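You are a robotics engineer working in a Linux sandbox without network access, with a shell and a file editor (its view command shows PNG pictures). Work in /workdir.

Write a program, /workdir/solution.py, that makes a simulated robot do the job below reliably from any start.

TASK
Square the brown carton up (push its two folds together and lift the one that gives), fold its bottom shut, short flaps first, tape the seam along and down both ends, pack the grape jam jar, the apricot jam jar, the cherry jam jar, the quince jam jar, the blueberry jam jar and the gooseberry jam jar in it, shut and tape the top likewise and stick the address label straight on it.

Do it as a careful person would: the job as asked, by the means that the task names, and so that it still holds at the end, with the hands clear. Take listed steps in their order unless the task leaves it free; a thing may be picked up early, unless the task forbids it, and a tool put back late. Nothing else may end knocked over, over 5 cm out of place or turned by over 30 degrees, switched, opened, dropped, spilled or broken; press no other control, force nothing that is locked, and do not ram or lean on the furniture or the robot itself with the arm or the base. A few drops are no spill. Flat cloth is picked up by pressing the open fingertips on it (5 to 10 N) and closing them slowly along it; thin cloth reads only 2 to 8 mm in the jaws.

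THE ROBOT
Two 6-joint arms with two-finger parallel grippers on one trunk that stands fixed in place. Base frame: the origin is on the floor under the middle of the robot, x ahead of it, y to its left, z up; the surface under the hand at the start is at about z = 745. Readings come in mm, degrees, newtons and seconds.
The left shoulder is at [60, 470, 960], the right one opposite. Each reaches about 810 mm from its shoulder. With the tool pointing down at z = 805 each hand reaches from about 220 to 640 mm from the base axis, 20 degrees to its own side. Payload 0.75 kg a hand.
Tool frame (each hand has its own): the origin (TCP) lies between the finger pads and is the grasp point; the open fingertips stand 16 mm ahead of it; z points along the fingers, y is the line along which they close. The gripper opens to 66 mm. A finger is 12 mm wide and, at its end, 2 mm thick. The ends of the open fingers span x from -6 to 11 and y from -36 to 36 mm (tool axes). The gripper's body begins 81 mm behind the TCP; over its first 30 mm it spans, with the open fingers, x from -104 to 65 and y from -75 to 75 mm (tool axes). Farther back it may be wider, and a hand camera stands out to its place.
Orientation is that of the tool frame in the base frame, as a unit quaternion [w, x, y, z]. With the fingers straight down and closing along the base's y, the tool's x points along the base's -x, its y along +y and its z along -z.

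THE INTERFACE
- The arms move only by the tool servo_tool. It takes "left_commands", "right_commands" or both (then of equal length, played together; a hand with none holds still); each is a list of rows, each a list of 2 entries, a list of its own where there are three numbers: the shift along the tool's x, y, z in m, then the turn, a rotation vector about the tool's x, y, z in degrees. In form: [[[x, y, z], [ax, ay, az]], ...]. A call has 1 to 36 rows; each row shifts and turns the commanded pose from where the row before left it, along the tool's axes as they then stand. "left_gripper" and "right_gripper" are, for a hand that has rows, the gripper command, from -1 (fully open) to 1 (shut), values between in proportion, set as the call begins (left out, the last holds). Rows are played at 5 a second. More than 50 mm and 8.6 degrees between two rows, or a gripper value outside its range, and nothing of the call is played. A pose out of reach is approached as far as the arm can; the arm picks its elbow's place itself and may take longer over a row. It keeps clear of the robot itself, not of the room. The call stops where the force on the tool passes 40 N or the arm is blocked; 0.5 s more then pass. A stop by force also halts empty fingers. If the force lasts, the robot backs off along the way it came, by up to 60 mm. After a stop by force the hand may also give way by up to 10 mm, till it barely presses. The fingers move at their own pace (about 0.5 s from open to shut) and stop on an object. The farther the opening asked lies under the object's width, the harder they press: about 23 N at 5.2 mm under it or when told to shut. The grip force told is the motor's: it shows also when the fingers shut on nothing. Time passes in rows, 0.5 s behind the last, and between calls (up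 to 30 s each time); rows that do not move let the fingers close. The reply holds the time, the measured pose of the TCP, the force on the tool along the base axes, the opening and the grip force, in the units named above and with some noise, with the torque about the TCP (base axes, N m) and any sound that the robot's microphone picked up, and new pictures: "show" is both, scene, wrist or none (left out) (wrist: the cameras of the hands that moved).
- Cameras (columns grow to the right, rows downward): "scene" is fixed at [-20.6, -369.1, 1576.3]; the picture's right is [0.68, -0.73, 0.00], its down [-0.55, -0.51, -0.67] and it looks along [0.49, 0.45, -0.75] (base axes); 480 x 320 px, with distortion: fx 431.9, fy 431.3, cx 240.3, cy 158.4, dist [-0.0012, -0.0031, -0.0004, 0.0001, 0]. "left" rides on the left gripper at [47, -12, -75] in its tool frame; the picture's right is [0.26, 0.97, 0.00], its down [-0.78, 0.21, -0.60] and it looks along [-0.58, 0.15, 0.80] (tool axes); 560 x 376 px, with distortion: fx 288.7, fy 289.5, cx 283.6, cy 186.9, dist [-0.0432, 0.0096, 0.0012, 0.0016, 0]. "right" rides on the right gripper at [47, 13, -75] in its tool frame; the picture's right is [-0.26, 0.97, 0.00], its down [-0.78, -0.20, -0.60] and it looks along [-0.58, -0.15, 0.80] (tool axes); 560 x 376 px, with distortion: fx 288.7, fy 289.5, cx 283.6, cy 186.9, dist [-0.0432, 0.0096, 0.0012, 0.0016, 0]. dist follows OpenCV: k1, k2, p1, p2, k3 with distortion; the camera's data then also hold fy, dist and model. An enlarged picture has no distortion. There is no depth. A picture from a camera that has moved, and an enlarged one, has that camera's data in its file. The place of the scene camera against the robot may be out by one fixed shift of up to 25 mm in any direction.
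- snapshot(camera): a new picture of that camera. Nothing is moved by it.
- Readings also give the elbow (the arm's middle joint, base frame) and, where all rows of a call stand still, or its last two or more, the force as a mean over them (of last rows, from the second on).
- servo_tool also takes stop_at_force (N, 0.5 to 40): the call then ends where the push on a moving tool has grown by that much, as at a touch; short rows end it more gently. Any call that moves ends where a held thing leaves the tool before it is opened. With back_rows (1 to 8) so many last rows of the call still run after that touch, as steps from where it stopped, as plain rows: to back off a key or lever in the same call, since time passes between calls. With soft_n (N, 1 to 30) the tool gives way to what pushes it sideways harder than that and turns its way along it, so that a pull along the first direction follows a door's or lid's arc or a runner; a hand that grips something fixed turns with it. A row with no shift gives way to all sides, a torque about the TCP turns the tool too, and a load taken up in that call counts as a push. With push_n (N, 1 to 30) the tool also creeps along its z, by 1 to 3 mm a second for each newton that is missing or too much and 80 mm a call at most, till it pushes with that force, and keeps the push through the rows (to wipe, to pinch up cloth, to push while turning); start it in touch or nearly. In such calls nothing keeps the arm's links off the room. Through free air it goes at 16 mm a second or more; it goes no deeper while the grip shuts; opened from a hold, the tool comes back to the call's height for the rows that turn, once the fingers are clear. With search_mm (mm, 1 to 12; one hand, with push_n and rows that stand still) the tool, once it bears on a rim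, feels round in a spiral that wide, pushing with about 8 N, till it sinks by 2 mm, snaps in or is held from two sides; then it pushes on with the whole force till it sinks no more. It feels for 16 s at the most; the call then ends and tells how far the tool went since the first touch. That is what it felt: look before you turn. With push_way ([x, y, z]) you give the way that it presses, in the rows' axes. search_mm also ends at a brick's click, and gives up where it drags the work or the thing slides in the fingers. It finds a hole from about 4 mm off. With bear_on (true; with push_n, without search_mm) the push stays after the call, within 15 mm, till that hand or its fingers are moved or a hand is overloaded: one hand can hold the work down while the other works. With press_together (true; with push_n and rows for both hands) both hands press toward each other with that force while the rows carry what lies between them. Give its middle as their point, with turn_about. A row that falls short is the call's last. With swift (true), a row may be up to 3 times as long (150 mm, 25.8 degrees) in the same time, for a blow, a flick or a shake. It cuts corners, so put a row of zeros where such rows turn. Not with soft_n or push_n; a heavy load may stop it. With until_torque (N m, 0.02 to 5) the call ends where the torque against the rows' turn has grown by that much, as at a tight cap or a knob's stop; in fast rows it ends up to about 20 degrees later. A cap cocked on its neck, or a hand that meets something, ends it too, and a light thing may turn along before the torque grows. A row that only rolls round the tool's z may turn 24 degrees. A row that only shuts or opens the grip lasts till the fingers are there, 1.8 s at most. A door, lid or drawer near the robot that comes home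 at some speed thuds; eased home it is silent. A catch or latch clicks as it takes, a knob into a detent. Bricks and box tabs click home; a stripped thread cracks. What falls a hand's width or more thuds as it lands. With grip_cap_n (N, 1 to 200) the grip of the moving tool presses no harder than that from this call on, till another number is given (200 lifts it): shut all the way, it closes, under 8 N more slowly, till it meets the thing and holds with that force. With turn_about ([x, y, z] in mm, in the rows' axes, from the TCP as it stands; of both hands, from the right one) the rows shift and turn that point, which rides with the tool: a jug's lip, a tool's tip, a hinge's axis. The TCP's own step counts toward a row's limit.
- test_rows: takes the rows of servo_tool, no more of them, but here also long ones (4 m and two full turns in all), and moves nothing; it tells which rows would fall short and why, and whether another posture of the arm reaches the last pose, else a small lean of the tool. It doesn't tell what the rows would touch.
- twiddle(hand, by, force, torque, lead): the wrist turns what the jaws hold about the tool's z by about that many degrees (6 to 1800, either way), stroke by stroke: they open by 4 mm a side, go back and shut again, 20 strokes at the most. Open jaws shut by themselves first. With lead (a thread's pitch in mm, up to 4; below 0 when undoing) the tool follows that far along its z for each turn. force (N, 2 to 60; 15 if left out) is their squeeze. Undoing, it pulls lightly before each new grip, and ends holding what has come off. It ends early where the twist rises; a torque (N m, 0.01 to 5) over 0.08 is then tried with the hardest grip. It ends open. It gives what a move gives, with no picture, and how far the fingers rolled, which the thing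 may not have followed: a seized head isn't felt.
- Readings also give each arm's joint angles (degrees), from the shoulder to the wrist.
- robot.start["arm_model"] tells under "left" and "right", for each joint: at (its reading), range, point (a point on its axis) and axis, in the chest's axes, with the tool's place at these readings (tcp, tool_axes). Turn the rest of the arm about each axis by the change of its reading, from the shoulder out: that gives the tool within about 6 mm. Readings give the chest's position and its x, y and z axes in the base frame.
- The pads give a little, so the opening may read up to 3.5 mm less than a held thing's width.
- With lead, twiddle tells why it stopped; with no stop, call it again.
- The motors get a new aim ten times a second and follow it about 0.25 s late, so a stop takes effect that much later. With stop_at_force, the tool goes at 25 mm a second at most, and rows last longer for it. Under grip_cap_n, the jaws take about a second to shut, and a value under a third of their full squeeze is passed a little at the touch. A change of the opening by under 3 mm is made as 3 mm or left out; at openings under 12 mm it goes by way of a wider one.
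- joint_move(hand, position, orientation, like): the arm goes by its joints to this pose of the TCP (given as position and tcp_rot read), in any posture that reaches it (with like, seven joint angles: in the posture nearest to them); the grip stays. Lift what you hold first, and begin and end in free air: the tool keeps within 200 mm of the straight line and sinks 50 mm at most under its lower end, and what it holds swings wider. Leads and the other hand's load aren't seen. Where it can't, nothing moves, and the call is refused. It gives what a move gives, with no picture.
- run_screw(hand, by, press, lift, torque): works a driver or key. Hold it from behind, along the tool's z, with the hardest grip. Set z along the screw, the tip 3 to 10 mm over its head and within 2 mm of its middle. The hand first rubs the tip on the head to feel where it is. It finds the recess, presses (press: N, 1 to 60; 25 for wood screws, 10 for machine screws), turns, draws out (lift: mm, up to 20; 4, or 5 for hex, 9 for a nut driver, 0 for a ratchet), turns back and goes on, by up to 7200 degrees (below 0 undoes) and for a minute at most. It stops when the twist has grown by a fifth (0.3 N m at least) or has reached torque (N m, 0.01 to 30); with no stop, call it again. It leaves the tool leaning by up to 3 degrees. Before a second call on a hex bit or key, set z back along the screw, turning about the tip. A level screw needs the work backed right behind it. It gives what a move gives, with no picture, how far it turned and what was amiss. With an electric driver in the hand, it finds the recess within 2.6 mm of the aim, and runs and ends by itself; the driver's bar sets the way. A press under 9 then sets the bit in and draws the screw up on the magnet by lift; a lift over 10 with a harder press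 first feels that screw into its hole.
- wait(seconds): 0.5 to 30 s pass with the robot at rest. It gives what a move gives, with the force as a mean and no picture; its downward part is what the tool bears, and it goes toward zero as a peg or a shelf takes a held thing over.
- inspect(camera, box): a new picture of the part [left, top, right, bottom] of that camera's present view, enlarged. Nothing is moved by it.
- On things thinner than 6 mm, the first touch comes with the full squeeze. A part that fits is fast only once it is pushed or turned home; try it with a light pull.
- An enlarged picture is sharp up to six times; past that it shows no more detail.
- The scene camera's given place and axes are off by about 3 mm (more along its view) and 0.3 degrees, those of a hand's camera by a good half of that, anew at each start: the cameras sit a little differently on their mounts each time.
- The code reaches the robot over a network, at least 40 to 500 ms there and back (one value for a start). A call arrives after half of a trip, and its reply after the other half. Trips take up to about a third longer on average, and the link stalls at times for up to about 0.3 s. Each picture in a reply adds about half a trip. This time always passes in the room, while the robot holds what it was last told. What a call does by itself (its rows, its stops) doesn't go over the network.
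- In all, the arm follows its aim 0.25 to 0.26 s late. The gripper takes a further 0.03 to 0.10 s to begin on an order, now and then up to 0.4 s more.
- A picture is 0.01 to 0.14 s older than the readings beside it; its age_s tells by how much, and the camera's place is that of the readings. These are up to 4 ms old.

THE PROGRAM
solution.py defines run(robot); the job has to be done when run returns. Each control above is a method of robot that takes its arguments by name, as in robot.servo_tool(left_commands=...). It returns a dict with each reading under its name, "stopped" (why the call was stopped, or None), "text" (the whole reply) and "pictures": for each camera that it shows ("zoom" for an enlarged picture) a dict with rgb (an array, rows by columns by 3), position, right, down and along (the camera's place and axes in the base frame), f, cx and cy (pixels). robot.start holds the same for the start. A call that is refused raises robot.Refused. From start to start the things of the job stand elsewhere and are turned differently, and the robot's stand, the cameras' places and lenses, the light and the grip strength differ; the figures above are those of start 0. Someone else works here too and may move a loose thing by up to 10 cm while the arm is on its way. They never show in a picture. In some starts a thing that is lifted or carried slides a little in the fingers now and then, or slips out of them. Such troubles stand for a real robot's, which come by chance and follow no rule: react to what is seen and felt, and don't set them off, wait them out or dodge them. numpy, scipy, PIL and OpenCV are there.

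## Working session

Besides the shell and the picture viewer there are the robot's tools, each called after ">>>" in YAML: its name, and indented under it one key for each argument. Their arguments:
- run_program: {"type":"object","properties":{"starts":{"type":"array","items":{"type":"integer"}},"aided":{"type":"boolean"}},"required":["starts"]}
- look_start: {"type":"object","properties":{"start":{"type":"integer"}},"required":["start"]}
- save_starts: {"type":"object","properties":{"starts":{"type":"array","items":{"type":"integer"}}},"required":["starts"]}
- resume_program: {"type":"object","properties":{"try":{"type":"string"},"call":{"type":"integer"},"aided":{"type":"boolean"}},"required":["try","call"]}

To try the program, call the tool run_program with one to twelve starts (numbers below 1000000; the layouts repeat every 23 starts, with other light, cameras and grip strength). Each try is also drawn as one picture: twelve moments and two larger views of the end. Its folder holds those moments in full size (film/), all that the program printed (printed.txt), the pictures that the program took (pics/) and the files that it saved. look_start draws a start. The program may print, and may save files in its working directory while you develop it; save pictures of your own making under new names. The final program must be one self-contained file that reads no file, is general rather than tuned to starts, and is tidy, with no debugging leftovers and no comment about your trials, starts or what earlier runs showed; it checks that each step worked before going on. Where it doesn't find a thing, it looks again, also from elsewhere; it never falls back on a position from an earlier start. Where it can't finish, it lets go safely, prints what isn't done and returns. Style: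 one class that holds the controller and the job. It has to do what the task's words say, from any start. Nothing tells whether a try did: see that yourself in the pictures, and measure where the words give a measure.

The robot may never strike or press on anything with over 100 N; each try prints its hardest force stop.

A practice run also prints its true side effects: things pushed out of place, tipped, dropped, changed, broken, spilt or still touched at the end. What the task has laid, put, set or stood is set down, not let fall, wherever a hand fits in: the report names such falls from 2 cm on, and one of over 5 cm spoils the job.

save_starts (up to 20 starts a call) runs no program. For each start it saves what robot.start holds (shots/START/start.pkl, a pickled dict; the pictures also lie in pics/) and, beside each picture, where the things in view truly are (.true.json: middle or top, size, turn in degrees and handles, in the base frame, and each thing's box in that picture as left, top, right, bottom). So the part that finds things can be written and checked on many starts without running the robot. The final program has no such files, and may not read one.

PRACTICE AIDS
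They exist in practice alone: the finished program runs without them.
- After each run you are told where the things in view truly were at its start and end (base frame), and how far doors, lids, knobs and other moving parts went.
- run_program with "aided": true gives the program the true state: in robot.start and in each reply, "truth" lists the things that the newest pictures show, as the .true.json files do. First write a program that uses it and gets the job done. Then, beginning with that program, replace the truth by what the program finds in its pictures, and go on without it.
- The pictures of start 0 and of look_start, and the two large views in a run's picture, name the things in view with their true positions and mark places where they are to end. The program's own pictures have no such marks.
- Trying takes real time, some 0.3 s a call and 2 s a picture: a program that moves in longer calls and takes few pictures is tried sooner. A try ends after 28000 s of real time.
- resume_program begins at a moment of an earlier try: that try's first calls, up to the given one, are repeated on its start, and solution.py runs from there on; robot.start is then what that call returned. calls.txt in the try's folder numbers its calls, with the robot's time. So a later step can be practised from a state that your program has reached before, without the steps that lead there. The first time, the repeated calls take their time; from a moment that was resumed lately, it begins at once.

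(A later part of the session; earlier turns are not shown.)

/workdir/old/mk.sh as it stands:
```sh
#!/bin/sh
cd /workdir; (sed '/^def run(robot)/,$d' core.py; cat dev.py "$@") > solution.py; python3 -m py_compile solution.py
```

>>> run_program:
  starts: [12,13,14,15,16,17,18,19,20,21,22]
  aided: true

```text
start 12: the program ran to its end; ended at 69 s after 45 calls; force stops 0; side effects: none; picture: runs/114_start12/film.png
truly, at the start (base frame, mm): brown carton middle [345.0, -75.0, 747.0], turned 10.0 degrees; grape jam jar middle [559.0, 411.0, 783.0], turned 162.0 degrees; brown carton inside top [352.0, -116.0, 818.0], turned 10.0 degrees; apricot jam jar middle [478.0, 450.0, 783.0], turned 140.0 degrees; cherry jam jar middle [521.0, 332.0, 783.0], turned 174.0 degrees; quince jam jar middle [440.0, 371.0, 783.0], turned 149.0 degrees; blueberry jam jar middle [483.0, 253.0, 783.0], turned 154.0 degrees; gooseberry jam jar middle [402.0, 292.0, 783.0], turned 166.0 degrees; address label middle [486.0, -261.0, 820.0], turned -81.0 degrees; brown carton left top flap middle [301.0, -1.0, 753.0], turned to 0.0 degrees (shut 90.0, open 0.0); brown carton front top flap middle [330.0, 8.0, 747.0], turned to 0.0 degrees (shut 90.0, open 0.0); brown carton left wall middle [315.0, -80.0, 753.0], turned to 2.0 degrees (shut 90.0, open 0.0); brown carton back top flap middle [468.0, 32.0, 756.0], turned to 0.0 degrees (shut 90.0, open 0.0); brown carton back wall middle [483.0, -50.0, 756.0], turned to 178.0 degrees (shut 90.0, open 0.0); brown carton left bottom flap middle [329.0, -159.0, 753.0], turned to 0.0 degrees (shut 90.0, open 0.0); brown carton front bottom flap middle [360.0, -157.0, 747.0], turned to 0.0 degrees (shut 90.0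, open 0.0)
truly, at the end (base frame, mm): brown carton middle [345.0, -75.0, 747.0], turned 10.0 degrees; grape jam jar middle [559.0, 411.0, 783.0], turned 162.0 degrees; brown carton inside top [352.0, -116.0, 818.0], turned 10.0 degrees; apricot jam jar middle [478.0, 450.0, 783.0], turned 140.0 degrees; cherry jam jar middle [521.0, 332.0, 783.0], turned 174.0 degrees; quince jam jar middle [440.0, 371.0, 783.0], turned 149.0 degrees; blueberry jam jar middle [483.0, 253.0, 783.0], turned 154.0 degrees; gooseberry jam jar middle [402.0, 292.0, 783.0], turned 166.0 degrees; address label middle [486.0, -261.0, 820.0], turned -81.0 degrees; brown carton left bottom flap middle [329.0, -159.0, 753.0], turned to 0.0 degrees (shut 90.0, open 0.0); red tape gun middle [398.0, -449.0, 774.0], turned 11.0 degrees; label feeder middle [511.0, -257.0, 782.0], turned -81.0 degrees; brown carton front bottom flap middle [360.0, -157.0, 747.0], turned to 0.0 degrees (shut 90.0, open 0.0); jam jar board middle [481.0, 351.0, 750.0], turned 154.0 degrees; brown carton left wall middle [315.0, -80.0, 753.0], turned to 2.0 degrees (shut 90.0, open 0.0)
truly, parts that move: brown carton left top flap turns from 90 (shut) to 0 (open) degrees: 0 at the start, 0 to 0 on the way, 0 at the end; brown carton front top flap turns from 90 (shut) to 0 (open) degrees: 0 at the start, 0 to 0 on the way, 0 at the end; brown carton left wall turns from 90 (shut) to 0 (open) degrees: 2 at the start, 2 to 2 on the way, 2 at the end; brown carton back top flap turns from 90 (shut) to 0 (open) degrees: 0 at the start, 0 to 0 on the way, 0 at the end; brown carton back wall turns from 90 (shut) to 0 (open) degrees: 178 at the start, 178 to 178 on the way, 178 at the end; brown carton left bottom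 flap turns from 90 (shut) to 0 (open) degrees: 0 at the start, 0 to 0 on the way, 0 at the end; brown carton front bottom flap turns from 90 (shut) to 0 (open) degrees: 0 at the start, 0 to 0 on the way, 0 at the end; brown carton right top flap turns from 90 (shut) to 0 (open) degrees: -0 at the start, -0 to -0 on the way, -0 at the end

start 13: the program ran to its end; ended at 65 s after 45 calls; force stops 0; side effects: none; picture: runs/114_start13/film.png
truly, at the start (base frame, mm): brown carton middle [383.0, -93.0, 747.0], turned -7.0 degrees; grape jam jar middle [432.0, 310.0, 783.0], turned -115.0 degrees; brown carton inside top [378.0, -135.0, 818.0], turned -7.0 degrees; apricot jam jar middle [383.0, 234.0, 783.0], turned -137.0 degrees; cherry jam jar middle [506.0, 262.0, 783.0], turned -103.0 degrees; quince jam jar middle [457.0, 186.0, 783.0], turned -128.0 degrees; blueberry jam jar middle [580.0, 214.0, 783.0], turned -123.0 degrees; gooseberry jam jar middle [531.0, 139.0, 783.0], turned -111.0 degrees; address label middle [535.0, -354.0, 820.0], turned -97.0 degrees; brown carton left wall middle [353.0, -90.0, 753.0], turned to 2.0 degrees (shut 90.0, open 0.0); brown carton left bottom flap middle [344.0, -169.0, 753.0], turned to 0.0 degrees (shut 90.0, open 0.0); brown carton left top flap middle [362.0, -10.0, 753.0], turned to 0.0 degrees (shut 90.0, open 0.0); brown carton front bottom flap middle [373.0, -176.0, 747.0], turned to 0.0 degrees (shut 90.0, open 0.0); jam jar board middle [482.0, 224.0, 750.0], turned -123.0 degrees; brown carton front top flap middle [392.0, -10.0, 747.0], turned to 0.0 degrees (shut 90.0, open 0.0); brown carton back wall middle [522.0, -109.0, 756.0], turned to 178.0 degrees (shut 90.0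, open 0.0)
truly, at the end (base frame, mm): grape jam jar middle [432.0, 310.0, 783.0], turned -115.0 degrees; brown carton inside top [378.0, -135.0, 818.0], turned -7.0 degrees; apricot jam jar middle [383.0, 234.0, 783.0], turned -137.0 degrees; cherry jam jar middle [506.0, 262.0, 783.0], turned -103.0 degrees; quince jam jar middle [457.0, 186.0, 783.0], turned -128.0 degrees; blueberry jam jar middle [580.0, 214.0, 783.0], turned -123.0 degrees; gooseberry jam jar middle [531.0, 139.0, 783.0], turned -111.0 degrees; address label middle [535.0, -354.0, 820.0], turned -97.0 degrees; brown carton left bottom flap middle [344.0, -169.0, 753.0], turned to 0.0 degrees (shut 90.0, open 0.0); brown carton front bottom flap middle [373.0, -176.0, 747.0], turned to 0.0 degrees (shut 90.0, open 0.0); jam jar board middle [482.0, 224.0, 750.0], turned -123.0 degrees; brown carton left wall middle [353.0, -90.0, 753.0], turned to 2.0 degrees (shut 90.0, open 0.0); label feeder middle [561.0, -358.0, 782.0], turned -97.0 degrees; brown carton back bottom flap middle [512.0, -192.0, 756.0], turned to 0.0 degrees (shut 90.0, open 0.0); red tape gun middle [397.0, -544.0, 774.0], turned -6.0 degrees
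truly, parts that move: brown carton left wall turns from 90 (shut) to 0 (open) degrees: 2 at the start, 2 to 2 on the way, 2 at the end; brown carton left bottom flap turns from 90 (shut) to 0 (open) degrees: 0 at the start, 0 to 0 on the way, 0 at the end; brown carton left top flap turns from 90 (shut) to 0 (open) degrees: 0 at the start, 0 to 0 on the way, 0 at the end; brown carton front bottom flap turns from 90 (shut) to 0 (open) degrees: 0 at the start, 0 to 0 on the way, 0 at the end; brown carton front top flap turns from 90 (shut) to 0 (open) degrees: 0 at the start, 0 to 0 on the way, 0 at the end; brown carton back wall turns from 90 (shut) to 0 (open) degrees: 178 at the start, 178 to 178 on the way, 178 at the end; brown carton back bottom flap turns from 90 (shut) to 0 (open) degrees: 0 at the start, 0 to 0 on the way, 0 at the end; brown carton back top flap turns from 90 (shut) to 0 (open) degrees: 0 at the start, 0 to 0 on the way, 0 at the end

start 14: the program ran to its end; ended at 69 s after 45 calls; force stops 0; side effects: none; picture: runs/114_start14/film.png
truly, at the start (base frame, mm): brown carton middle [378.0, -155.0, 747.0], turned 8.0 degrees; grape jam jar middle [565.0, 267.0, 783.0], turned 143.0 degrees; brown carton inside top [384.0, -197.0, 818.0], turned 8.0 degrees; apricot jam jar middle [502.0, 331.0, 783.0], turned 121.0 degrees; cherry jam jar middle [502.0, 205.0, 783.0], turned 155.0 degrees; quince jam jar middle [439.0, 269.0, 783.0], turned 130.0 degrees; blueberry jam jar middle [440.0, 143.0, 783.0], turned 135.0 degrees; gooseberry jam jar middle [376.0, 208.0, 783.0], turned 147.0 degrees; address label middle [452.0, -357.0, 820.0], turned -95.0 degrees; brown carton left wall middle [348.0,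 -159.0, 753.0], turned to 2.0 degrees (shut 90.0, open 0.0); brown carton left top flap middle [338.0, -80.0, 753.0], turned to 0.0 degrees (shut 90.0, open 0.0); brown carton front top flap middle [367.0, -72.0, 747.0], turned to 0.0 degrees (shut 90.0, open 0.0); brown carton left bottom flap middle [359.0, -239.0, 753.0], turned to 0.0 degrees (shut 90.0, open 0.0); brown carton front bottom flap middle [389.0, -238.0, 747.0], turned to 0.0 degrees (shut 90.0, open 0.0); jam jar board middle [471.0, 237.0, 750.0], turned 135.0 degrees; brown carton back wall middle [517.0, -137.0, 756.0], turned to 178.0 degrees (shut 90.0, open 0.0)
truly, at the end (base frame, mm): brown carton middle [378.0, -155.0, 747.0], turned 8.0 degrees; grape jam jar middle [565.0, 267.0, 783.0], turned 143.0 degrees; brown carton inside top [384.0, -197.0, 818.0], turned 8.0 degrees; apricot jam jar middle [502.0, 331.0, 783.0], turned 121.0 degrees; cherry jam jar middle [502.0, 205.0, 783.0], turned 155.0 degrees; quince jam jar middle [439.0, 269.0, 783.0], turned 130.0 degrees; blueberry jam jar middle [440.0, 143.0, 783.0], turned 135.0 degrees; gooseberry jam jar middle [376.0, 208.0, 783.0], turned 147.0 degrees; address label middle [452.0, -357.0, 820.0], turned -95.0 degrees; brown carton left bottom flap middle [359.0, -239.0, 753.0], turned to 0.0 degrees (shut 90.0, open 0.0); label feeder middle [478.0, -360.0, 782.0], turned -95.0 degrees; brown carton front bottom flap middle [389.0, -238.0, 747.0], turned to 0.0 degrees (shut 90.0, open 0.0); brown carton left wall middle [348.0, -159.0, 753.0], turned to 2.0 degrees (shut 90.0, open 0.0); jam jar board middle [471.0, 237.0, 750.0], turned 135.0 degrees; brown carton left top flap middle [338.0, -80.0, 753.0], turned to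 0.0 degrees (shut 90.0, open 0.0); brown carton back bottom flap middle [528.0, -220.0, 756.0], turned to 0.0 degrees (shut 90.0, open 0.0)
truly, parts that move: brown carton left wall turns from 90 (shut) to 0 (open) degrees: 2 at the start, 2 to 2 on the way, 2 at the end; brown carton left top flap turns from 90 (shut) to 0 (open) degrees: 0 at the start, 0 to 0 on the way, 0 at the end; brown carton front top flap turns from 90 (shut) to 0 (open) degrees: 0 at the start, 0 to 0 on the way, 0 at the end; brown carton left bottom flap turns from 90 (shut) to 0 (open) degrees: 0 at the start, 0 to 0 on the way, 0 at the end; brown carton front bottom flap turns from 90 (shut) to 0 (open) degrees: 0 at the start, 0 to 0 on the way, 0 at the end; brown carton back wall turns from 90 (shut) to 0 (open) degrees: 178 at the start, 178 to 178 on the way, 178 at the end; brown carton back top flap turns from 90 (shut) to 0 (open) degrees: 0 at the start, 0 to 0 on the way, 0 at the end; brown carton back bottom flap turns from 90 (shut) to 0 (open) degrees: 0 at the start, 0 to 0 on the way, 0 at the end

start 15: the program ran to its end; ended at 68 s after 45 calls; force stops 0; side effects: none; picture: runs/114_start15/film.png
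truly, at the start (base frame, mm): brown carton middle [349.0, -92.0, 747.0], turned -6.0 degrees; grape jam jar middle [326.0, 199.0, 783.0], turned -19.0 degrees; brown carton inside top [345.0, -134.0, 818.0], turned -6.0 degrees; apricot jam jar middle [406.0, 158.0, 783.0], turned -41.0 degrees; cherry jam jar middle [366.0, 277.0, 783.0], turned -7.0 degrees; quince jam jar middle [446.0, 236.0, 783.0], turned -32.0 degrees; blueberry jam jar middle [406.0, 355.0, 783.0], turned -27.0 degrees; gooseberry jam jar middle [486.0, 314.0, 783.0], turned -15.0 degrees; address label middle [426.0, -372.0, 820.0], turned -74.0 degrees; jam jar board middle [406.0, 256.0, 750.0], turned -27.0 degrees; brown carton left wall middle [319.0, -89.0, 753.0], turned to 2.0 degrees (shut 90.0, open 0.0); brown carton left top flap middle [327.0, -9.0, 753.0], turned to 0.0 degrees (shut 90.0, open 0.0); brown carton front top flap middle [357.0, -8.0, 747.0], turned to 0.0 degrees (shut 90.0, open 0.0); brown carton left bottom flap middle [311.0, -169.0, 753.0], turned to 0.0 degrees (shut 90.0, open 0.0); brown carton front bottom flap middle [341.0, -175.0, 747.0], turned to 0.0 degrees (shut 90.0, open 0.0); brown carton back wall middle [488.0, -105.0, 756.0], turned to 178.0 degrees (shut 90.0, open 0.0)
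truly, at the end (base frame, mm): grape jam jar middle [326.0, 199.0, 783.0], turned -19.0 degrees; brown carton inside top [345.0, -134.0, 818.0], turned -6.0 degrees; apricot jam jar middle [406.0, 158.0, 783.0], turned -41.0 degrees; cherry jam jar middle [366.0, 277.0, 783.0], turned -7.0 degrees; quince jam jar middle [446.0, 236.0, 783.0], turned -32.0 degrees; blueberry jam jar middle [406.0, 355.0, 783.0], turned -27.0 degrees; gooseberry jam jar middle [486.0, 314.0, 783.0], turned -15.0 degrees; address label middle [426.0, -372.0, 820.0], turned -74.0 degrees; label feeder middle [451.0, -365.0, 782.0], turned -74.0 degrees; jam jar board middle [406.0, 256.0, 750.0], turned -27.0 degrees; brown carton left bottom flap middle [311.0, -169.0, 753.0], turned to 0.0 degrees (shut 90.0, open 0.0); brown carton front bottom flap middle [341.0, -175.0, 747.0], turned to 0.0 degrees (shut 90.0, open 0.0); brown carton back bottom flap middle [480.0, -189.0, 756.0], turned to 0.0 degrees (shut 90.0, open 0.0); brown carton left wall middle [319.0, -89.0, 753.0], turned to 2.0 degrees (shut 90.0, open 0.0); red tape gun middle [363.0, -533.0, 774.0], turned -3.0 degrees
truly, parts that move: brown carton left wall turns from 90 (shut) to 0 (open) degrees: 2 at the start, 2 to 2 on the way, 2 at the end; brown carton left top flap turns from 90 (shut) to 0 (open) degrees: 0 at the start, 0 to 0 on the way, 0 at the end; brown carton front top flap turns from 90 (shut) to 0 (open) degrees: 0 at the start, 0 to 0 on the way, 0 at the end; brown carton left bottom flap turns from 90 (shut) to 0 (open) degrees: 0 at the start, 0 to 0 on the way, 0 at the end; brown carton front bottom flap turns from 90 (shut) to 0 (open) degrees: 0 at the start, 0 to 0 on the way, 0 at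 the end; brown carton back wall turns from 90 (shut) to 0 (open) degrees: 178 at the start, 178 to 178 on the way, 178 at the end; brown carton back top flap turns from 90 (shut) to 0 (open) degrees: 0 at the start, 0 to 0 on the way, 0 at the end; brown carton back bottom flap turns from 90 (shut) to 0 (open) degrees: 0 at the start, 0 to 0 on the way, 0 at the end

start 16: the program ran to its end; ended at 89 s after 45 calls; force stops 0; side effects: none; picture: runs/114_start16/film.png
truly, at the start (base frame, mm): brown carton middle [371.0, -28.0, 747.0], turned 1.0 degrees; grape jam jar middle [471.0, 362.0, 783.0], turned 116.0 degrees; brown carton inside top [371.0, -70.0, 818.0], turned 1.0 degrees; apricot jam jar middle [443.0, 448.0, 783.0], turned 94.0 degrees; cherry jam jar middle [387.0, 335.0, 783.0], turned 128.0 degrees; quince jam jar middle [359.0, 421.0, 783.0], turned 103.0 degrees; blueberry jam jar middle [303.0, 308.0, 783.0], turned 108.0 degrees; gooseberry jam jar middle [275.0, 393.0, 783.0], turned 120.0 degrees; address label middle [451.0, -249.0, 820.0], turned -68.0 degrees; brown carton left top flap middle [339.0, 52.0, 753.0], turned to 0.0 degrees (shut 90.0, open 0.0); brown carton left wall middle [340.0, -28.0, 753.0], turned to 2.0 degrees (shut 90.0, open 0.0); brown carton front top flap middle [370.0, 56.0, 747.0], turned to 0.0 degrees (shut 90.0, open 0.0); brown carton left bottom flap middle [341.0, -108.0, 753.0], turned to 0.0 degrees (shut 90.0, open 0.0); brown carton front bottom flap middle [372.0, -112.0, 747.0], turned to 0.0 degrees (shut 90.0, open 0.0); jam jar board middle [373.0, 378.0, 750.0], turned 108.0 degrees; brown carton back top flap middle [509.0, 58.0, 756.0], turned to 0.0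 degrees (shut 90.0, open 0.0)
truly, at the end (base frame, mm): grape jam jar middle [471.0, 362.0, 783.0], turned 116.0 degrees; brown carton inside top [371.0, -70.0, 818.0], turned 1.0 degrees; apricot jam jar middle [443.0, 448.0, 783.0], turned 94.0 degrees; cherry jam jar middle [387.0, 335.0, 783.0], turned 128.0 degrees; quince jam jar middle [359.0, 421.0, 783.0], turned 103.0 degrees; blueberry jam jar middle [303.0, 308.0, 783.0], turned 108.0 degrees; gooseberry jam jar middle [275.0, 393.0, 783.0], turned 120.0 degrees; address label middle [451.0, -249.0, 820.0], turned -68.0 degrees; label feeder middle [475.0, -240.0, 782.0], turned -68.0 degrees; red tape gun middle [405.0, -432.0, 774.0], turned -11.0 degrees; jam jar board middle [373.0, 378.0, 750.0], turned 108.0 degrees; brown carton left bottom flap middle [341.0, -108.0, 753.0], turned to 0.0 degrees (shut 90.0, open 0.0); brown carton front bottom flap middle [372.0, -112.0, 747.0], turned to 0.0 degrees (shut 90.0, open 0.0)
truly, parts that move: brown carton left top flap turns from 90 (shut) to 0 (open) degrees: 0 at the start, 0 to 0 on the way, 0 at the end; brown carton left wall turns from 90 (shut) to 0 (open) degrees: 2 at the start, 2 to 2 on the way, 2 at the end; brown carton front top flap turns from 90 (shut) to 0 (open) degrees: 0 at the start, 0 to 0 on the way, 0 at the end; brown carton left bottom flap turns from 90 (shut) to 0 (open) degrees: 0 at the start, 0 to 0 on the way, 0 at the end; brown carton front bottom flap turns from 90 (shut) to 0 (open) degrees: 0 at the start, 0 to 0 on the way, 0 at the end; brown carton back top flap turns from 90 (shut) to 0 (open) degrees: 0 at the start, 0 to 0 on the way, 0 at the end; brown carton back wall turns from 90 (shut) to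 0 (open) degrees: 178 at the start, 178 to 178 on the way, 178 at the end; brown carton right top flap turns from 90 (shut) to 0 (open) degrees: -0 at the start, -0 to -0 on the way, -0 at the end

start 17: the program ran to its end; ended at 65 s after 45 calls; force stops 0; side effects: none; picture: runs/114_start17/film.png
truly, at the start (base frame, mm): brown carton middle [401.0, -33.0, 747.0], turned 11.0 degrees; grape jam jar middle [643.0, 285.0, 783.0], turned 95.0 degrees; brown carton inside top [409.0, -74.0, 818.0], turned 11.0 degrees; apricot jam jar middle [647.0, 375.0, 783.0], turned 73.0 degrees; cherry jam jar middle [555.0, 289.0, 783.0], turned 107.0 degrees; quince jam jar middle [559.0, 379.0, 783.0], turned 82.0 degrees; blueberry jam jar middle [467.0, 293.0, 783.0], turned 87.0 degrees; gooseberry jam jar middle [471.0, 383.0, 783.0], turned 99.0 degrees; address label middle [568.0, -232.0, 820.0], turned -96.0 degrees; brown carton left wall middle [372.0, -39.0, 753.0], turned to 2.0 degrees (shut 90.0, open 0.0); brown carton left top flap middle [357.0, 40.0, 753.0], turned to 0.0 degrees (shut 90.0, open 0.0); brown carton left bottom flap middle [386.0, -117.0, 753.0], turned to 0.0 degrees (shut 90.0, open 0.0); brown carton front top flap middle [386.0, 49.0, 747.0], turned to 0.0 degrees (shut 90.0, open 0.0); brown carton front bottom flap middle [417.0, -116.0, 747.0], turned to 0.0 degrees (shut 90.0, open 0.0); brown carton back wall middle [539.0, -7.0, 756.0], turned to 178.0 degrees (shut 90.0, open 0.0); brown carton back top flap middle [523.0, 75.0, 756.0], turned to 0.0 degrees (shut 90.0, open 0.0)
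truly, at the end (base frame, mm): brown carton middle [401.0, -33.0, 747.0], turned 11.0 degrees; grape jam jar middle [643.0, 285.0, 783.0], turned 95.0 degrees; brown carton inside top [409.0, -74.0, 818.0], turned 11.0 degrees; apricot jam jar middle [647.0, 375.0, 783.0], turned 73.0 degrees; cherry jam jar middle [555.0, 289.0, 783.0], turned 107.0 degrees; quince jam jar middle [559.0, 379.0, 783.0], turned 82.0 degrees; blueberry jam jar middle [467.0, 293.0, 783.0], turned 87.0 degrees; gooseberry jam jar middle [471.0, 383.0, 783.0], turned 99.0 degrees; address label middle [568.0, -232.0, 820.0], turned -96.0 degrees; brown carton left bottom flap middle [386.0, -117.0, 753.0], turned to 0.0 degrees (shut 90.0, open 0.0); red tape gun middle [495.0, -406.0, 774.0], turned -8.0 degrees; brown carton front bottom flap middle [417.0, -116.0, 747.0], turned to 0.0 degrees (shut 90.0, open 0.0)
truly, parts that move: brown carton left wall turns from 90 (shut) to 0 (open) degrees: 2 at the start, 2 to 2 on the way, 2 at the end; brown carton left top flap turns from 90 (shut) to 0 (open) degrees: 0 at the start, 0 to 0 on the way, 0 at the end; brown carton left bottom flap turns from 90 (shut) to 0 (open) degrees: 0 at the start, 0 to 0 on the way, 0 at the end; brown carton front top flap turns from 90 (shut) to 0 (open) degrees: 0 at the start, 0 to 0 on the way, 0 at the end; brown carton front bottom flap turns from 90 (shut) to 0 (open) degrees: 0 at the start, 0 to 0 on the way, 0 at the end; brown carton back wall turns from 90 (shut) to 0 (open) degrees: 178 at the start, 178 to 178 on the way, 178 at the end; brown carton back top flap turns from 90 (shut) to 0 (open) degrees: 0 at the start, 0 to 0 on the way, 0 at the end; brown carton right top flap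 turns from 90 (shut) to 0 (open) degrees: -0 at the start, -0 to -0 on the way, -0 at the end

start 18: the program ran to its end; ended at 66 s after 45 calls; force stops 0; side effects: none; picture: runs/114_start18/film.png
truly, at the start (base frame, mm): grape jam jar middle [479.0, 419.0, 783.0], turned 130.0 degrees; brown carton inside top [313.0, -35.0, 818.0], turned 10.0 degrees; apricot jam jar middle [431.0, 495.0, 783.0], turned 108.0 degrees; cherry jam jar middle [404.0, 372.0, 783.0], turned 142.0 degrees; quince jam jar middle [357.0, 449.0, 783.0], turned 117.0 degrees; gooseberry jam jar middle [282.0, 402.0, 783.0], turned 134.0 degrees; address label middle [442.0, -208.0, 820.0], turned -106.0 degrees; brown carton left top flap middle [262.0, 80.0, 753.0], turned to 0.0 degrees (shut 90.0, open 0.0); brown carton front top flap middle [291.0, 89.0, 747.0], turned to 0.0 degrees (shut 90.0, open 0.0); brown carton left wall middle [276.0, 1.0, 753.0], turned to 2.0 degrees (shut 90.0, open 0.0); jam jar board middle [381.0, 411.0, 750.0], turned 122.0 degrees; brown carton left bottom flap middle [290.0, -78.0, 753.0], turned to 0.0 degrees (shut 90.0, open 0.0); brown carton front bottom flap middle [320.0, -76.0, 747.0], turned to 0.0 degrees (shut 90.0, open 0.0); brown carton back top flap middle [429.0, 113.0, 756.0], turned to 0.0 degrees (shut 90.0, open 0.0); brown carton back wall middle [443.0, 30.0, 756.0], turned to 178.0 degrees (shut 90.0, open 0.0); brown carton right top flap middle [459.0, 114.0, 749.0], turned to -0.0 degrees (shut 90.0, open 0.0)
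truly, at the end (base frame, mm): grape jam jar middle [479.0, 419.0, 783.0], turned 130.0 degrees; brown carton inside top [313.0, -35.0, 818.0], turned 10.0 degrees; apricot jam jar middle [431.0, 495.0, 783.0], turned 108.0 degrees; cherry jam jar middle [404.0, 372.0, 783.0], turned 142.0 degrees; quince jam jar middle [357.0, 449.0, 783.0], turned 117.0 degrees; blueberry jam jar middle [330.0, 326.0, 783.0], turned 122.0 degrees; gooseberry jam jar middle [282.0, 402.0, 783.0], turned 134.0 degrees; address label middle [442.0, -208.0, 820.0], turned -106.0 degrees; red tape gun middle [348.0, -424.0, 774.0], turned 7.0 degrees; label feeder middle [467.0, -215.0, 782.0], turned -106.0 degrees; jam jar board middle [381.0, 411.0, 750.0], turned 122.0 degrees; brown carton left bottom flap middle [290.0, -78.0, 753.0], turned to 0.0 degrees (shut 90.0, open 0.0); brown carton front top flap middle [291.0, 89.0, 747.0], turned to 0.0 degrees (shut 90.0, open 0.0); brown carton left top flap middle [262.0, 80.0, 753.0], turned to 0.0 degrees (shut 90.0, open 0.0); brown carton front bottom flap middle [320.0, -76.0, 747.0], turned to 0.0 degrees (shut 90.0, open 0.0); brown carton back top flap middle [429.0, 113.0, 756.0], turned to 0.0 degrees (shut 90.0, open 0.0)
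truly, parts that move: brown carton left top flap turns from 90 (shut) to 0 (open) degrees: 0 at the start, 0 to 0 on the way, 0 at the end; brown carton front top flap turns from 90 (shut) to 0 (open) degrees: 0 at the start, 0 to 0 on the way, 0 at the end; brown carton left wall turns from 90 (shut) to 0 (open) degrees: 2 at the start, 2 to 2 on the way, 2 at the end; brown carton left bottom flap turns from 90 (shut) to 0 (open) degrees: 0 at the start, 0 to 0 on the way, 0 at the end; brown carton front bottom flap turns from 90 (shut) to 0 (open) degrees: 0 at the start, 0 to 0 on the way, 0 at the end; brown carton back top flap turns from 90 (shut) to 0 (open) degrees: 0 at the start, 0 to 0 on the way, 0 at the end; brown carton back wall turns from 90 (shut) to 0 (open) degrees: 178 at the start, 178 to 178 on the way, 178 at the end; brown carton right top flap turns from 90 (shut) to 0 (open) degrees: -0 at the start, -0 to -0 on the way, -0 at the end

start 19: the program ran to its end; ended at 82 s after 45 calls; force stops 0; side effects: none; picture: runs/114_start19/film.png
truly, at the start (base frame, mm): grape jam jar middle [599.0, 369.0, 783.0], turned 124.0 degrees; brown carton inside top [440.0, -54.0, 818.0], turned 89.0 degrees; apricot jam jar middle [559.0, 449.0, 783.0], turned 102.0 degrees; cherry jam jar middle [520.0, 330.0, 783.0], turned 136.0 degrees; quince jam jar middle [480.0, 410.0, 783.0], turned 111.0 degrees; blueberry jam jar middle [441.0, 291.0, 783.0], turned 116.0 degrees; gooseberry jam jar middle [401.0, 371.0, 783.0], turned 128.0 degrees; address label middle [484.0, -235.0, 820.0], turned -90.0 degrees; brown carton back top flap middle [317.0, 88.0, 756.0], turned to 0.0 degrees (shut 90.0, open 0.0);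 brown carton front top flap middle [314.0, -51.0, 747.0], turned to 0.0 degrees (shut 90.0, open 0.0); brown carton back wall middle [401.0, 87.0, 756.0], turned to 178.0 degrees (shut 90.0, open 0.0); brown carton left top flap middle [317.0, -82.0, 753.0], turned to 0.0 degrees (shut 90.0, open 0.0); brown carton left wall middle [397.0, -83.0, 753.0], turned to 2.0 degrees (shut 90.0, open 0.0); brown carton right wall middle [401.0, 117.0, 749.0], turned to 2.0 degrees (shut 90.0, open 0.0); brown carton back bottom flap middle [484.0, 85.0, 756.0], turned to 0.0 degrees (shut 90.0, open 0.0); brown carton front bottom flap middle [481.0, -55.0, 747.0], turned to 0.0 degrees (shut 90.0, open 0.0)
truly, at the end (base frame, mm): brown carton middle [398.0, -53.0, 747.0], turned 89.0 degrees; grape jam jar middle [599.0, 369.0, 783.0], turned 124.0 degrees; brown carton inside top [440.0, -54.0, 818.0], turned 89.0 degrees; apricot jam jar middle [559.0, 449.0, 783.0], turned 102.0 degrees; cherry jam jar middle [520.0, 330.0, 783.0], turned 136.0 degrees; quince jam jar middle [480.0, 410.0, 783.0], turned 111.0 degrees; blueberry jam jar middle [441.0, 291.0, 783.0], turned 116.0 degrees; gooseberry jam jar middle [401.0, 371.0, 783.0], turned 128.0 degrees; address label middle [484.0, -235.0, 820.0], turned -90.0 degrees; red tape gun middle [430.0, -385.0, 774.0], turned 0.0 degrees; label feeder middle [510.0, -235.0, 782.0], turned -90.0 degrees; brown carton right top flap middle [321.0, 118.0, 749.0], turned to -0.0 degrees (shut 90.0, open 0.0); brown carton back top flap middle [317.0, 88.0, 756.0], turned to 0.0 degrees (shut 90.0, open 0.0); brown carton right wall middle [401.0, 117.0, 749.0], turned to 2.0 degrees (shut 90.0, open 0.0); jam jar board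 middle [500.0, 370.0, 750.0], turned 116.0 degrees; brown carton left top flap middle [317.0, -82.0, 753.0], turned to 0.0 degrees (shut 90.0, open 0.0)
truly, parts that move: brown carton back top flap turns from 90 (shut) to 0 (open) degrees: 0 at the start, 0 to 0 on the way, 0 at the end; brown carton front top flap turns from 90 (shut) to 0 (open) degrees: 0 at the start, 0 to 0 on the way, 0 at the end; brown carton back wall turns from 90 (shut) to 0 (open) degrees: 178 at the start, 178 to 178 on the way, 178 at the end; brown carton left top flap turns from 90 (shut) to 0 (open) degrees: 0 at the start, 0 to 0 on the way, 0 at the end; brown carton left wall turns from 90 (shut) to 0 (open) degrees: 2 at the start, 2 to 2 on the way, 2 at the end; brown carton right wall turns from 90 (shut) to 0 (open) degrees: 2 at the start, 2 to 2 on the way, 2 at the end; brown carton back bottom flap turns from 90 (shut) to 0 (open) degrees: 0 at the start, 0 to 0 on the way, 0 at the end; brown carton front bottom flap turns from 90 (shut) to 0 (open) degrees: 0 at the start, 0 to 0 on the way, 0 at the end

start 20: the program ran to its end; ended at 70 s after 45 calls; force stops 0; side effects: none; picture: runs/114_start20/film.png
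truly, at the start (base frame, mm): brown carton middle [381.0, -63.0, 747.0], turned -10.0 degrees; grape jam jar middle [535.0, 251.0, 783.0], turned 97.0 degrees; brown carton inside top [374.0, -104.0, 818.0], turned -10.0 degrees; apricot jam jar middle [536.0, 341.0, 783.0], turned 75.0 degrees; cherry jam jar middle [447.0, 252.0, 783.0], turned 109.0 degrees; quince jam jar middle [448.0, 342.0, 783.0], turned 84.0 degrees; blueberry jam jar middle [359.0, 253.0, 783.0], turned 89.0 degrees; gooseberry jam jar middle [360.0, 343.0, 783.0], turned 101.0 degrees; address label middle [477.0, -307.0, 820.0], turned -92.0 degrees; brown carton left wall middle [351.0, -58.0, 753.0], turned to 2.0 degrees (shut 90.0, open 0.0); brown carton left bottom flap middle [338.0, -137.0, 753.0], turned to 0.0 degrees (shut 90.0, open 0.0); brown carton left top flap middle [364.0, 21.0, 753.0], turned to 0.0 degrees (shut 90.0, open 0.0); brown carton front bottom flap middle [367.0, -145.0, 747.0], turned to 0.0 degrees (shut 90.0, open 0.0); jam jar board middle [448.0, 297.0, 750.0], turned 89.0 degrees; brown carton front top flap middle [394.0, 20.0, 747.0], turned to 0.0 degrees (shut 90.0, open 0.0); brown carton back wall middle [519.0, -86.0, 756.0], turned to 178.0 degrees (shut 90.0, open 0.0)
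truly, at the end (base frame, mm): brown carton middle [381.0, -63.0, 747.0], turned -10.0 degrees; grape jam jar middle [535.0, 251.0, 783.0], turned 97.0 degrees; brown carton inside top [374.0, -104.0, 818.0], turned -10.0 degrees; apricot jam jar middle [536.0, 341.0, 783.0], turned 75.0 degrees; cherry jam jar middle [447.0, 252.0, 783.0], turned 109.0 degrees; quince jam jar middle [448.0, 342.0, 783.0], turned 84.0 degrees; blueberry jam jar middle [359.0, 253.0, 783.0], turned 89.0 degrees; gooseberry jam jar middle [360.0, 343.0, 783.0], turned 101.0 degrees; address label middle [477.0, -307.0, 820.0], turned -92.0 degrees; label feeder middle [503.0, -308.0, 782.0], turned -92.0 degrees; jam jar board middle [448.0, 297.0, 750.0], turned 89.0 degrees; brown carton left bottom flap middle [338.0, -137.0, 753.0], turned to 0.0 degrees (shut 90.0, open 0.0); brown carton front bottom flap middle [367.0, -145.0, 747.0], turned to 0.0 degrees (shut 90.0, open 0.0); red tape gun middle [428.0, -465.0, 774.0], turned 5.0 degrees; brown carton back bottom flap middle [505.0, -169.0, 756.0], turned to 0.0 degrees (shut 90.0, open 0.0)
truly, parts that move: brown carton left wall turns from 90 (shut) to 0 (open) degrees: 2 at the start, 2 to 2 on the way, 2 at the end; brown carton left bottom flap turns from 90 (shut) to 0 (open) degrees: 0 at the start, 0 to 0 on the way, 0 at the end; brown carton left top flap turns from 90 (shut) to 0 (open) degrees: 0 at the start, 0 to 0 on the way, 0 at the end; brown carton front bottom flap turns from 90 (shut) to 0 (open) degrees: 0 at the start, 0 to 0 on the way, 0 at the end; brown carton front top flap turns from 90 (shut) to 0 (open) degrees: 0 at the start, 0 to 0 on the way, 0 at the end; brown carton back wall turns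 from 90 (shut) to 0 (open) degrees: 178 at the start, 178 to 178 on the way, 178 at the end; brown carton back bottom flap turns from 90 (shut) to 0 (open) degrees: 0 at the start, 0 to 0 on the way, 0 at the end; brown carton back top flap turns from 90 (shut) to 0 (open) degrees: 0 at the start, 0 to 0 on the way, 0 at the end

start 21: the program ran to its end; ended at 70 s after 45 calls; force stops 0; side effects: none; picture: runs/114_start21/film.png
truly, at the start (base frame, mm): brown carton middle [394.0, -53.0, 747.0], turned 3.0 degrees; grape jam jar middle [380.0, 233.0, 783.0], turned -81.0 degrees; brown carton inside top [397.0, -95.0, 818.0], turned 3.0 degrees; apricot jam jar middle [381.0, 143.0, 783.0], turned -103.0 degrees; cherry jam jar middle [468.0, 234.0, 783.0], turned -69.0 degrees; quince jam jar middle [469.0, 145.0, 783.0], turned -94.0 degrees; blueberry jam jar middle [556.0, 236.0, 783.0], turned -89.0 degrees; gooseberry jam jar middle [557.0, 146.0, 783.0], turned -77.0 degrees; address label middle [468.0, -266.0, 820.0], turned -96.0 degrees; brown carton left wall middle [364.0, -54.0, 753.0], turned to 2.0 degrees (shut 90.0, open 0.0); brown carton left top flap middle [360.0, 25.0, 753.0], turned to 0.0 degrees (shut 90.0, open 0.0); brown carton left bottom flap middle [369.0, -134.0, 753.0], turned to 0.0 degrees (shut 90.0, open 0.0); brown carton front top flap middle [390.0, 31.0, 747.0], turned to 0.0 degrees (shut 90.0, open 0.0); brown carton front bottom flap middle [399.0, -137.0, 747.0], turned to 0.0 degrees (shut 90.0, open 0.0); brown carton back wall middle [534.0, -45.0, 756.0], turned to 178.0 degrees (shut 90.0, open 0.0); brown carton back top flap middle [530.0, 39.0, 756.0], turned to 0.0 degrees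 (shut 90.0, open 0.0)
truly, at the end (base frame, mm): brown carton middle [394.0, -53.0, 747.0], turned 3.0 degrees; grape jam jar middle [380.0, 233.0, 783.0], turned -81.0 degrees; brown carton inside top [397.0, -95.0, 818.0], turned 3.0 degrees; apricot jam jar middle [381.0, 143.0, 783.0], turned -103.0 degrees; cherry jam jar middle [468.0, 234.0, 783.0], turned -69.0 degrees; quince jam jar middle [469.0, 145.0, 783.0], turned -94.0 degrees; blueberry jam jar middle [556.0, 236.0, 783.0], turned -89.0 degrees; gooseberry jam jar middle [557.0, 146.0, 783.0], turned -77.0 degrees; address label middle [468.0, -266.0, 820.0], turned -96.0 degrees; label feeder middle [494.0, -269.0, 782.0], turned -96.0 degrees; brown carton left bottom flap middle [369.0, -134.0, 753.0], turned to 0.0 degrees (shut 90.0, open 0.0); red tape gun middle [408.0, -480.0, 774.0], turned -10.0 degrees; brown carton front bottom flap middle [399.0, -137.0, 747.0], turned to 0.0 degrees (shut 90.0, open 0.0); jam jar board middle [468.0, 189.0, 750.0], turned -89.0 degrees
truly, parts that move: brown carton left wall turns from 90 (shut) to 0 (open) degrees: 2 at the start, 2 to 2 on the way, 2 at the end; brown carton left top flap turns from 90 (shut) to 0 (open) degrees: 0 at the start, 0 to 0 on the way, 0 at the end; brown carton left bottom flap turns from 90 (shut) to 0 (open) degrees: 0 at the start, 0 to 0 on the way, 0 at the end; brown carton front top flap turns from 90 (shut) to 0 (open) degrees: 0 at the start, 0 to 0 on the way, 0 at the end; brown carton front bottom flap turns from 90 (shut) to 0 (open) degrees: 0 at the start, 0 to 0 on the way, 0 at the end; brown carton back wall turns from 90 (shut) to 0 (open) degrees: 178 at the start, 178 to 178 on the way, 178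 at the end; brown carton back top flap turns from 90 (shut) to 0 (open) degrees: 0 at the start, 0 to 0 on the way, 0 at the end; brown carton right top flap turns from 90 (shut) to 0 (open) degrees: -0 at the start, -0 to -0 on the way, -0 at the end

start 22: the program ran to its end; ended at 74 s after 45 calls; force stops 0; side effects: none; picture: runs/114_start22/film.png
truly, at the start (base frame, mm): grape jam jar middle [504.0, 344.0, 783.0], turned 170.0 degrees; brown carton inside top [379.0, -137.0, 818.0], turned 1.0 degrees; apricot jam jar middle [418.0, 372.0, 783.0], turned 148.0 degrees; cherry jam jar middle [477.0, 261.0, 783.0], turned -178.0 degrees; blueberry jam jar middle [449.0, 177.0, 783.0], turned 162.0 degrees; gooseberry jam jar middle [364.0, 205.0, 783.0], turned 174.0 degrees; address label middle [525.0, -324.0, 820.0], turned -77.0 degrees; brown carton left top flap middle [347.0, -16.0, 753.0], turned to 0.0 degrees (shut 90.0, open 0.0); brown carton left wall middle [348.0, -96.0, 753.0], turned to 2.0 degrees (shut 90.0, open 0.0); brown carton front top flap middle [377.0, -11.0, 747.0], turned to 0.0 degrees (shut 90.0, open 0.0); brown carton left bottom flap middle [350.0, -176.0, 753.0], turned to 0.0 degrees (shut 90.0, open 0.0); brown carton front bottom flap middle [380.0, -179.0, 747.0], turned to 0.0 degrees (shut 90.0, open 0.0); jam jar board middle [434.0, 275.0, 750.0], turned 162.0 degrees; brown carton back wall middle [518.0, -92.0, 756.0], turned to 178.0 degrees (shut 90.0, open 0.0); brown carton back top flap middle [516.0, -8.0, 756.0], turned to 0.0 degrees (shut 90.0, open 0.0); brown carton back bottom flap middle [520.0, -176.0, 756.0], turned to 0.0 degrees (shut 90.0, open 0.0)
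truly, at the end (base frame, mm): brown carton middle [378.0, -95.0, 747.0], turned 1.0 degrees; grape jam jar middle [504.0, 344.0, 783.0], turned 170.0 degrees; brown carton inside top [379.0, -137.0, 818.0], turned 1.0 degrees; apricot jam jar middle [418.0, 372.0, 783.0], turned 148.0 degrees; cherry jam jar middle [477.0, 261.0, 783.0], turned -178.0 degrees; quince jam jar middle [391.0, 289.0, 783.0], turned 157.0 degrees; blueberry jam jar middle [449.0, 177.0, 783.0], turned 162.0 degrees; gooseberry jam jar middle [364.0, 205.0, 783.0], turned 174.0 degrees; address label middle [525.0, -324.0, 820.0], turned -77.0 degrees; brown carton left bottom flap middle [350.0, -176.0, 753.0], turned to 0.0 degrees (shut 90.0, open 0.0); jam jar board middle [434.0, 275.0, 750.0], turned 162.0 degrees; brown carton front bottom flap middle [380.0, -179.0, 747.0], turned to 0.0 degrees (shut 90.0, open 0.0); brown carton left wall middle [348.0, -96.0, 753.0], turned to 2.0 degrees (shut 90.0, open 0.0); label feeder middle [550.0, -319.0, 782.0], turned -77.0 degrees; red tape gun middle [410.0, -520.0, 774.0], turned -17.0 degrees
truly, parts that move: brown carton left top flap turns from 90 (shut) to 0 (open) degrees: 0 at the start, 0 to 0 on the way, 0 at the end; brown carton left wall turns from 90 (shut) to 0 (open) degrees: 2 at the start, 2 to 2 on the way, 2 at the end; brown carton front top flap turns from 90 (shut) to 0 (open) degrees: 0 at the start, 0 to 0 on the way, 0 at the end; brown carton left bottom flap turns from 90 (shut) to 0 (open) degrees: 0 at the start, 0 to 0 on the way, 0 at the end; brown carton front bottom flap turns from 90 (shut) to 0 (open) degrees: 0 at the start, 0 to 0 on the way, 0 at the end; brown carton back wall turns from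 90 (shut) to 0 (open) degrees: 178 at the start, 178 to 178 on the way, 178 at the end; brown carton back top flap turns from 90 (shut) to 0 (open) degrees: 0 at the start, 0 to 0 on the way, 0 at the end; brown carton back bottom flap turns from 90 (shut) to 0 (open) degrees: 0 at the start, 0 to 0 on the way, 0 at the end
```

```bash
cd /workdir && ls && wc -l p*.py dev2.py dry.py chk.py && cat mk.sh && cat dry.py && cat chk.py
```

```text
__pycache__
cal.pkl
cal10.py
cal11.py
cal12.py
cal8.py
cal9.py
chk.py
chk2.py
core.py
des.py
dev.py
dev2.py
dry.py
drysum.sh
gun.py
lay.py
lg.sh
m1.py
m2.py
m3.py
m4.py
mk.sh
mont.py
old
p1_geo.py
p2_img.py
p3_ctl.py
p4_vis.py
p5_job.py
pics
probe.py
runs
savecal.py
shots
show.sh
sk.py
solution.py
st.py
start0
t1.py
t2.py
t3.py
v
  476 p1_geo.py
   83 p2_img.py
  277 p3_ctl.py
   87 p4_vis.py
  640 p5_job.py
   18 probe.py
  192 dev2.py
   40 dry.py
   20 chk.py
 1833 total
#!/bin/sh
# mk.sh ["RESUME=(..)"] : dev build
cd /workdir; (cat p1_geo.py p2_img.py p3_ctl.py p4_vis.py p5_job.py dev2.py; for a in "$@"; do echo "$a"; done) > solution.py; python3 -m py_compile solution.py
"""kinematic dry run of the dev build on layouts"""
import pickle,os,sys,json,glob,time,numpy as np
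sys.path.insert(0,'/workdir')
import solution as S, lay
from scipy.spatial.transform import Rotation
def truth(s):
    if os.path.exists(f'/workdir/truth/{s}.pkl'): return pickle.load(open(f'/workdir/truth/{s}.pkl','rb'))
    T={}
    for f in glob.glob(f'/workdir/shots/{s}/pics/*.true.json'):
        for t in json.load(open(f))['things']: T[S.short(t)]=t
    L=lay.layout(s)
    T.setdefault('label feeder',dict(centre=L['feeder'][0],yaw=L['feeder'][1],size=[120,118,75]))
    T.setdefault('jam jar board',dict(centre=L['board'][0],yaw=L['board'][1],size=[270,180,10]))
    T.setdefault('jam parcel leaflet',dict(centre=[700,0],yaw=-90))
    T.setdefault('red tape gun',dict(handles=[[268,-425]],yaw=-7))
    for n in S.JARS: T.setdefault(n,dict(centre=L['J'][0]))
    return T
class Fake:
    dry=True
    class Refused(Exception): pass
    def __init__(s,k): s.start=pickle.load(open(f'/workdir/shots/{k}/start.pkl','rb')); s.r=dict(s.start); s.b=None
    def reply(s,**a):
        b=s.b
        for h in S.HANDS:
            p,R=S.fk(S.AS_READ[h],b.q[h]); x,y,z,w=Rotation.from_matrix(R).as_quat()
            s.r.update({h+'_position':p,h+'_tcp_rot':[w,x,y,z],h+'_joint angles':np.insert(b.q[h],2,0)})
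            if h+'_gripper' in a: s.r[h+'_gripper_width']=max(33*(1-a[h+'_gripper']),48 if 'packing the' in b.stage else 20 if 'gun' in sys._getframe(6).f_code.co_name+sys._getframe(5).f_code.co_name else 3)
        return dict(s.r,stopped=None,text='',pictures={})
    def __getattr__(s,k): return s.reply
def one(k):
    os.makedirs(f'/tmp/dry/{k}',exist_ok=True); os.chdir(f'/tmp/dry/{k}'); t=time.time()
    f=Fake(k); b=S.Dev(f); f.b=b; b.T=truth(k)
    try: b.work(); o='ok'
    except Exception as e:
        import traceback; b.note(traceback.format_exc()); o=f'FAIL {b.stage}: {e!r} '+'/'.join(f'{x.name}:{x.lineno}' for x in traceback.extract_tb(e.__traceback__)[2:])
    return f'{k} {o} calls {b.n} {time.time()-t:.0f}s'
if __name__=='__main__':
    from multiprocessing import Pool
    with Pool(2) as p:
        for r in p.imap(one,[int(a) for a in sys.argv[1:]] or range(23)): print(r,flush=True)
import sys,pickle; from solution import *
def load(run,k=0):
    D=pickle.load(open(f'runs/{run}/data.pkl','rb'))
    for d in D:
        for v in d['views']: v['rgb']=cv2.imdecode(v['rgb'],1); v['clear']=clear_of_fingers(v['rgb'])
    return D
if __name__=='__main__':
  D=load(sys.argv[1]); V=D[0]['views']; E=D[1]['errors']
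  F=[(k,f) for k,f in enumerate(map(table_features,V)) if f]
  P=[]
  for a,one in F:
    for b,other in F:
      if b<a:
        for r in matched_rays(one,other):
            (C1,R1),(C2,R2)=[camera_pose(V[k],E[V[k]['hand']]) for k in (a,b)]
            w1,w2=unit(R1@r[0]),unit(R2@r[1]); t=np.linalg.lstsq(np.c_[w1,-w2],C2-C1,rcond=None)[0]
            if w1@w2<.95: P.append((C1+t[0]*w1+C2+t[1]*w2)/2)
  P=np.array(P); print(len(P))
  for y in range(-700,700,100):
    print(y,[('%d:%.1f'%(len(q),np.median(q[:,2])-745) if len(q)>3 else '-') for x in range(200,700,100) for q in [P[(abs(P[:,0]-x-50)<50)&(abs(P[:,1]-y-50)<50)]]])
```

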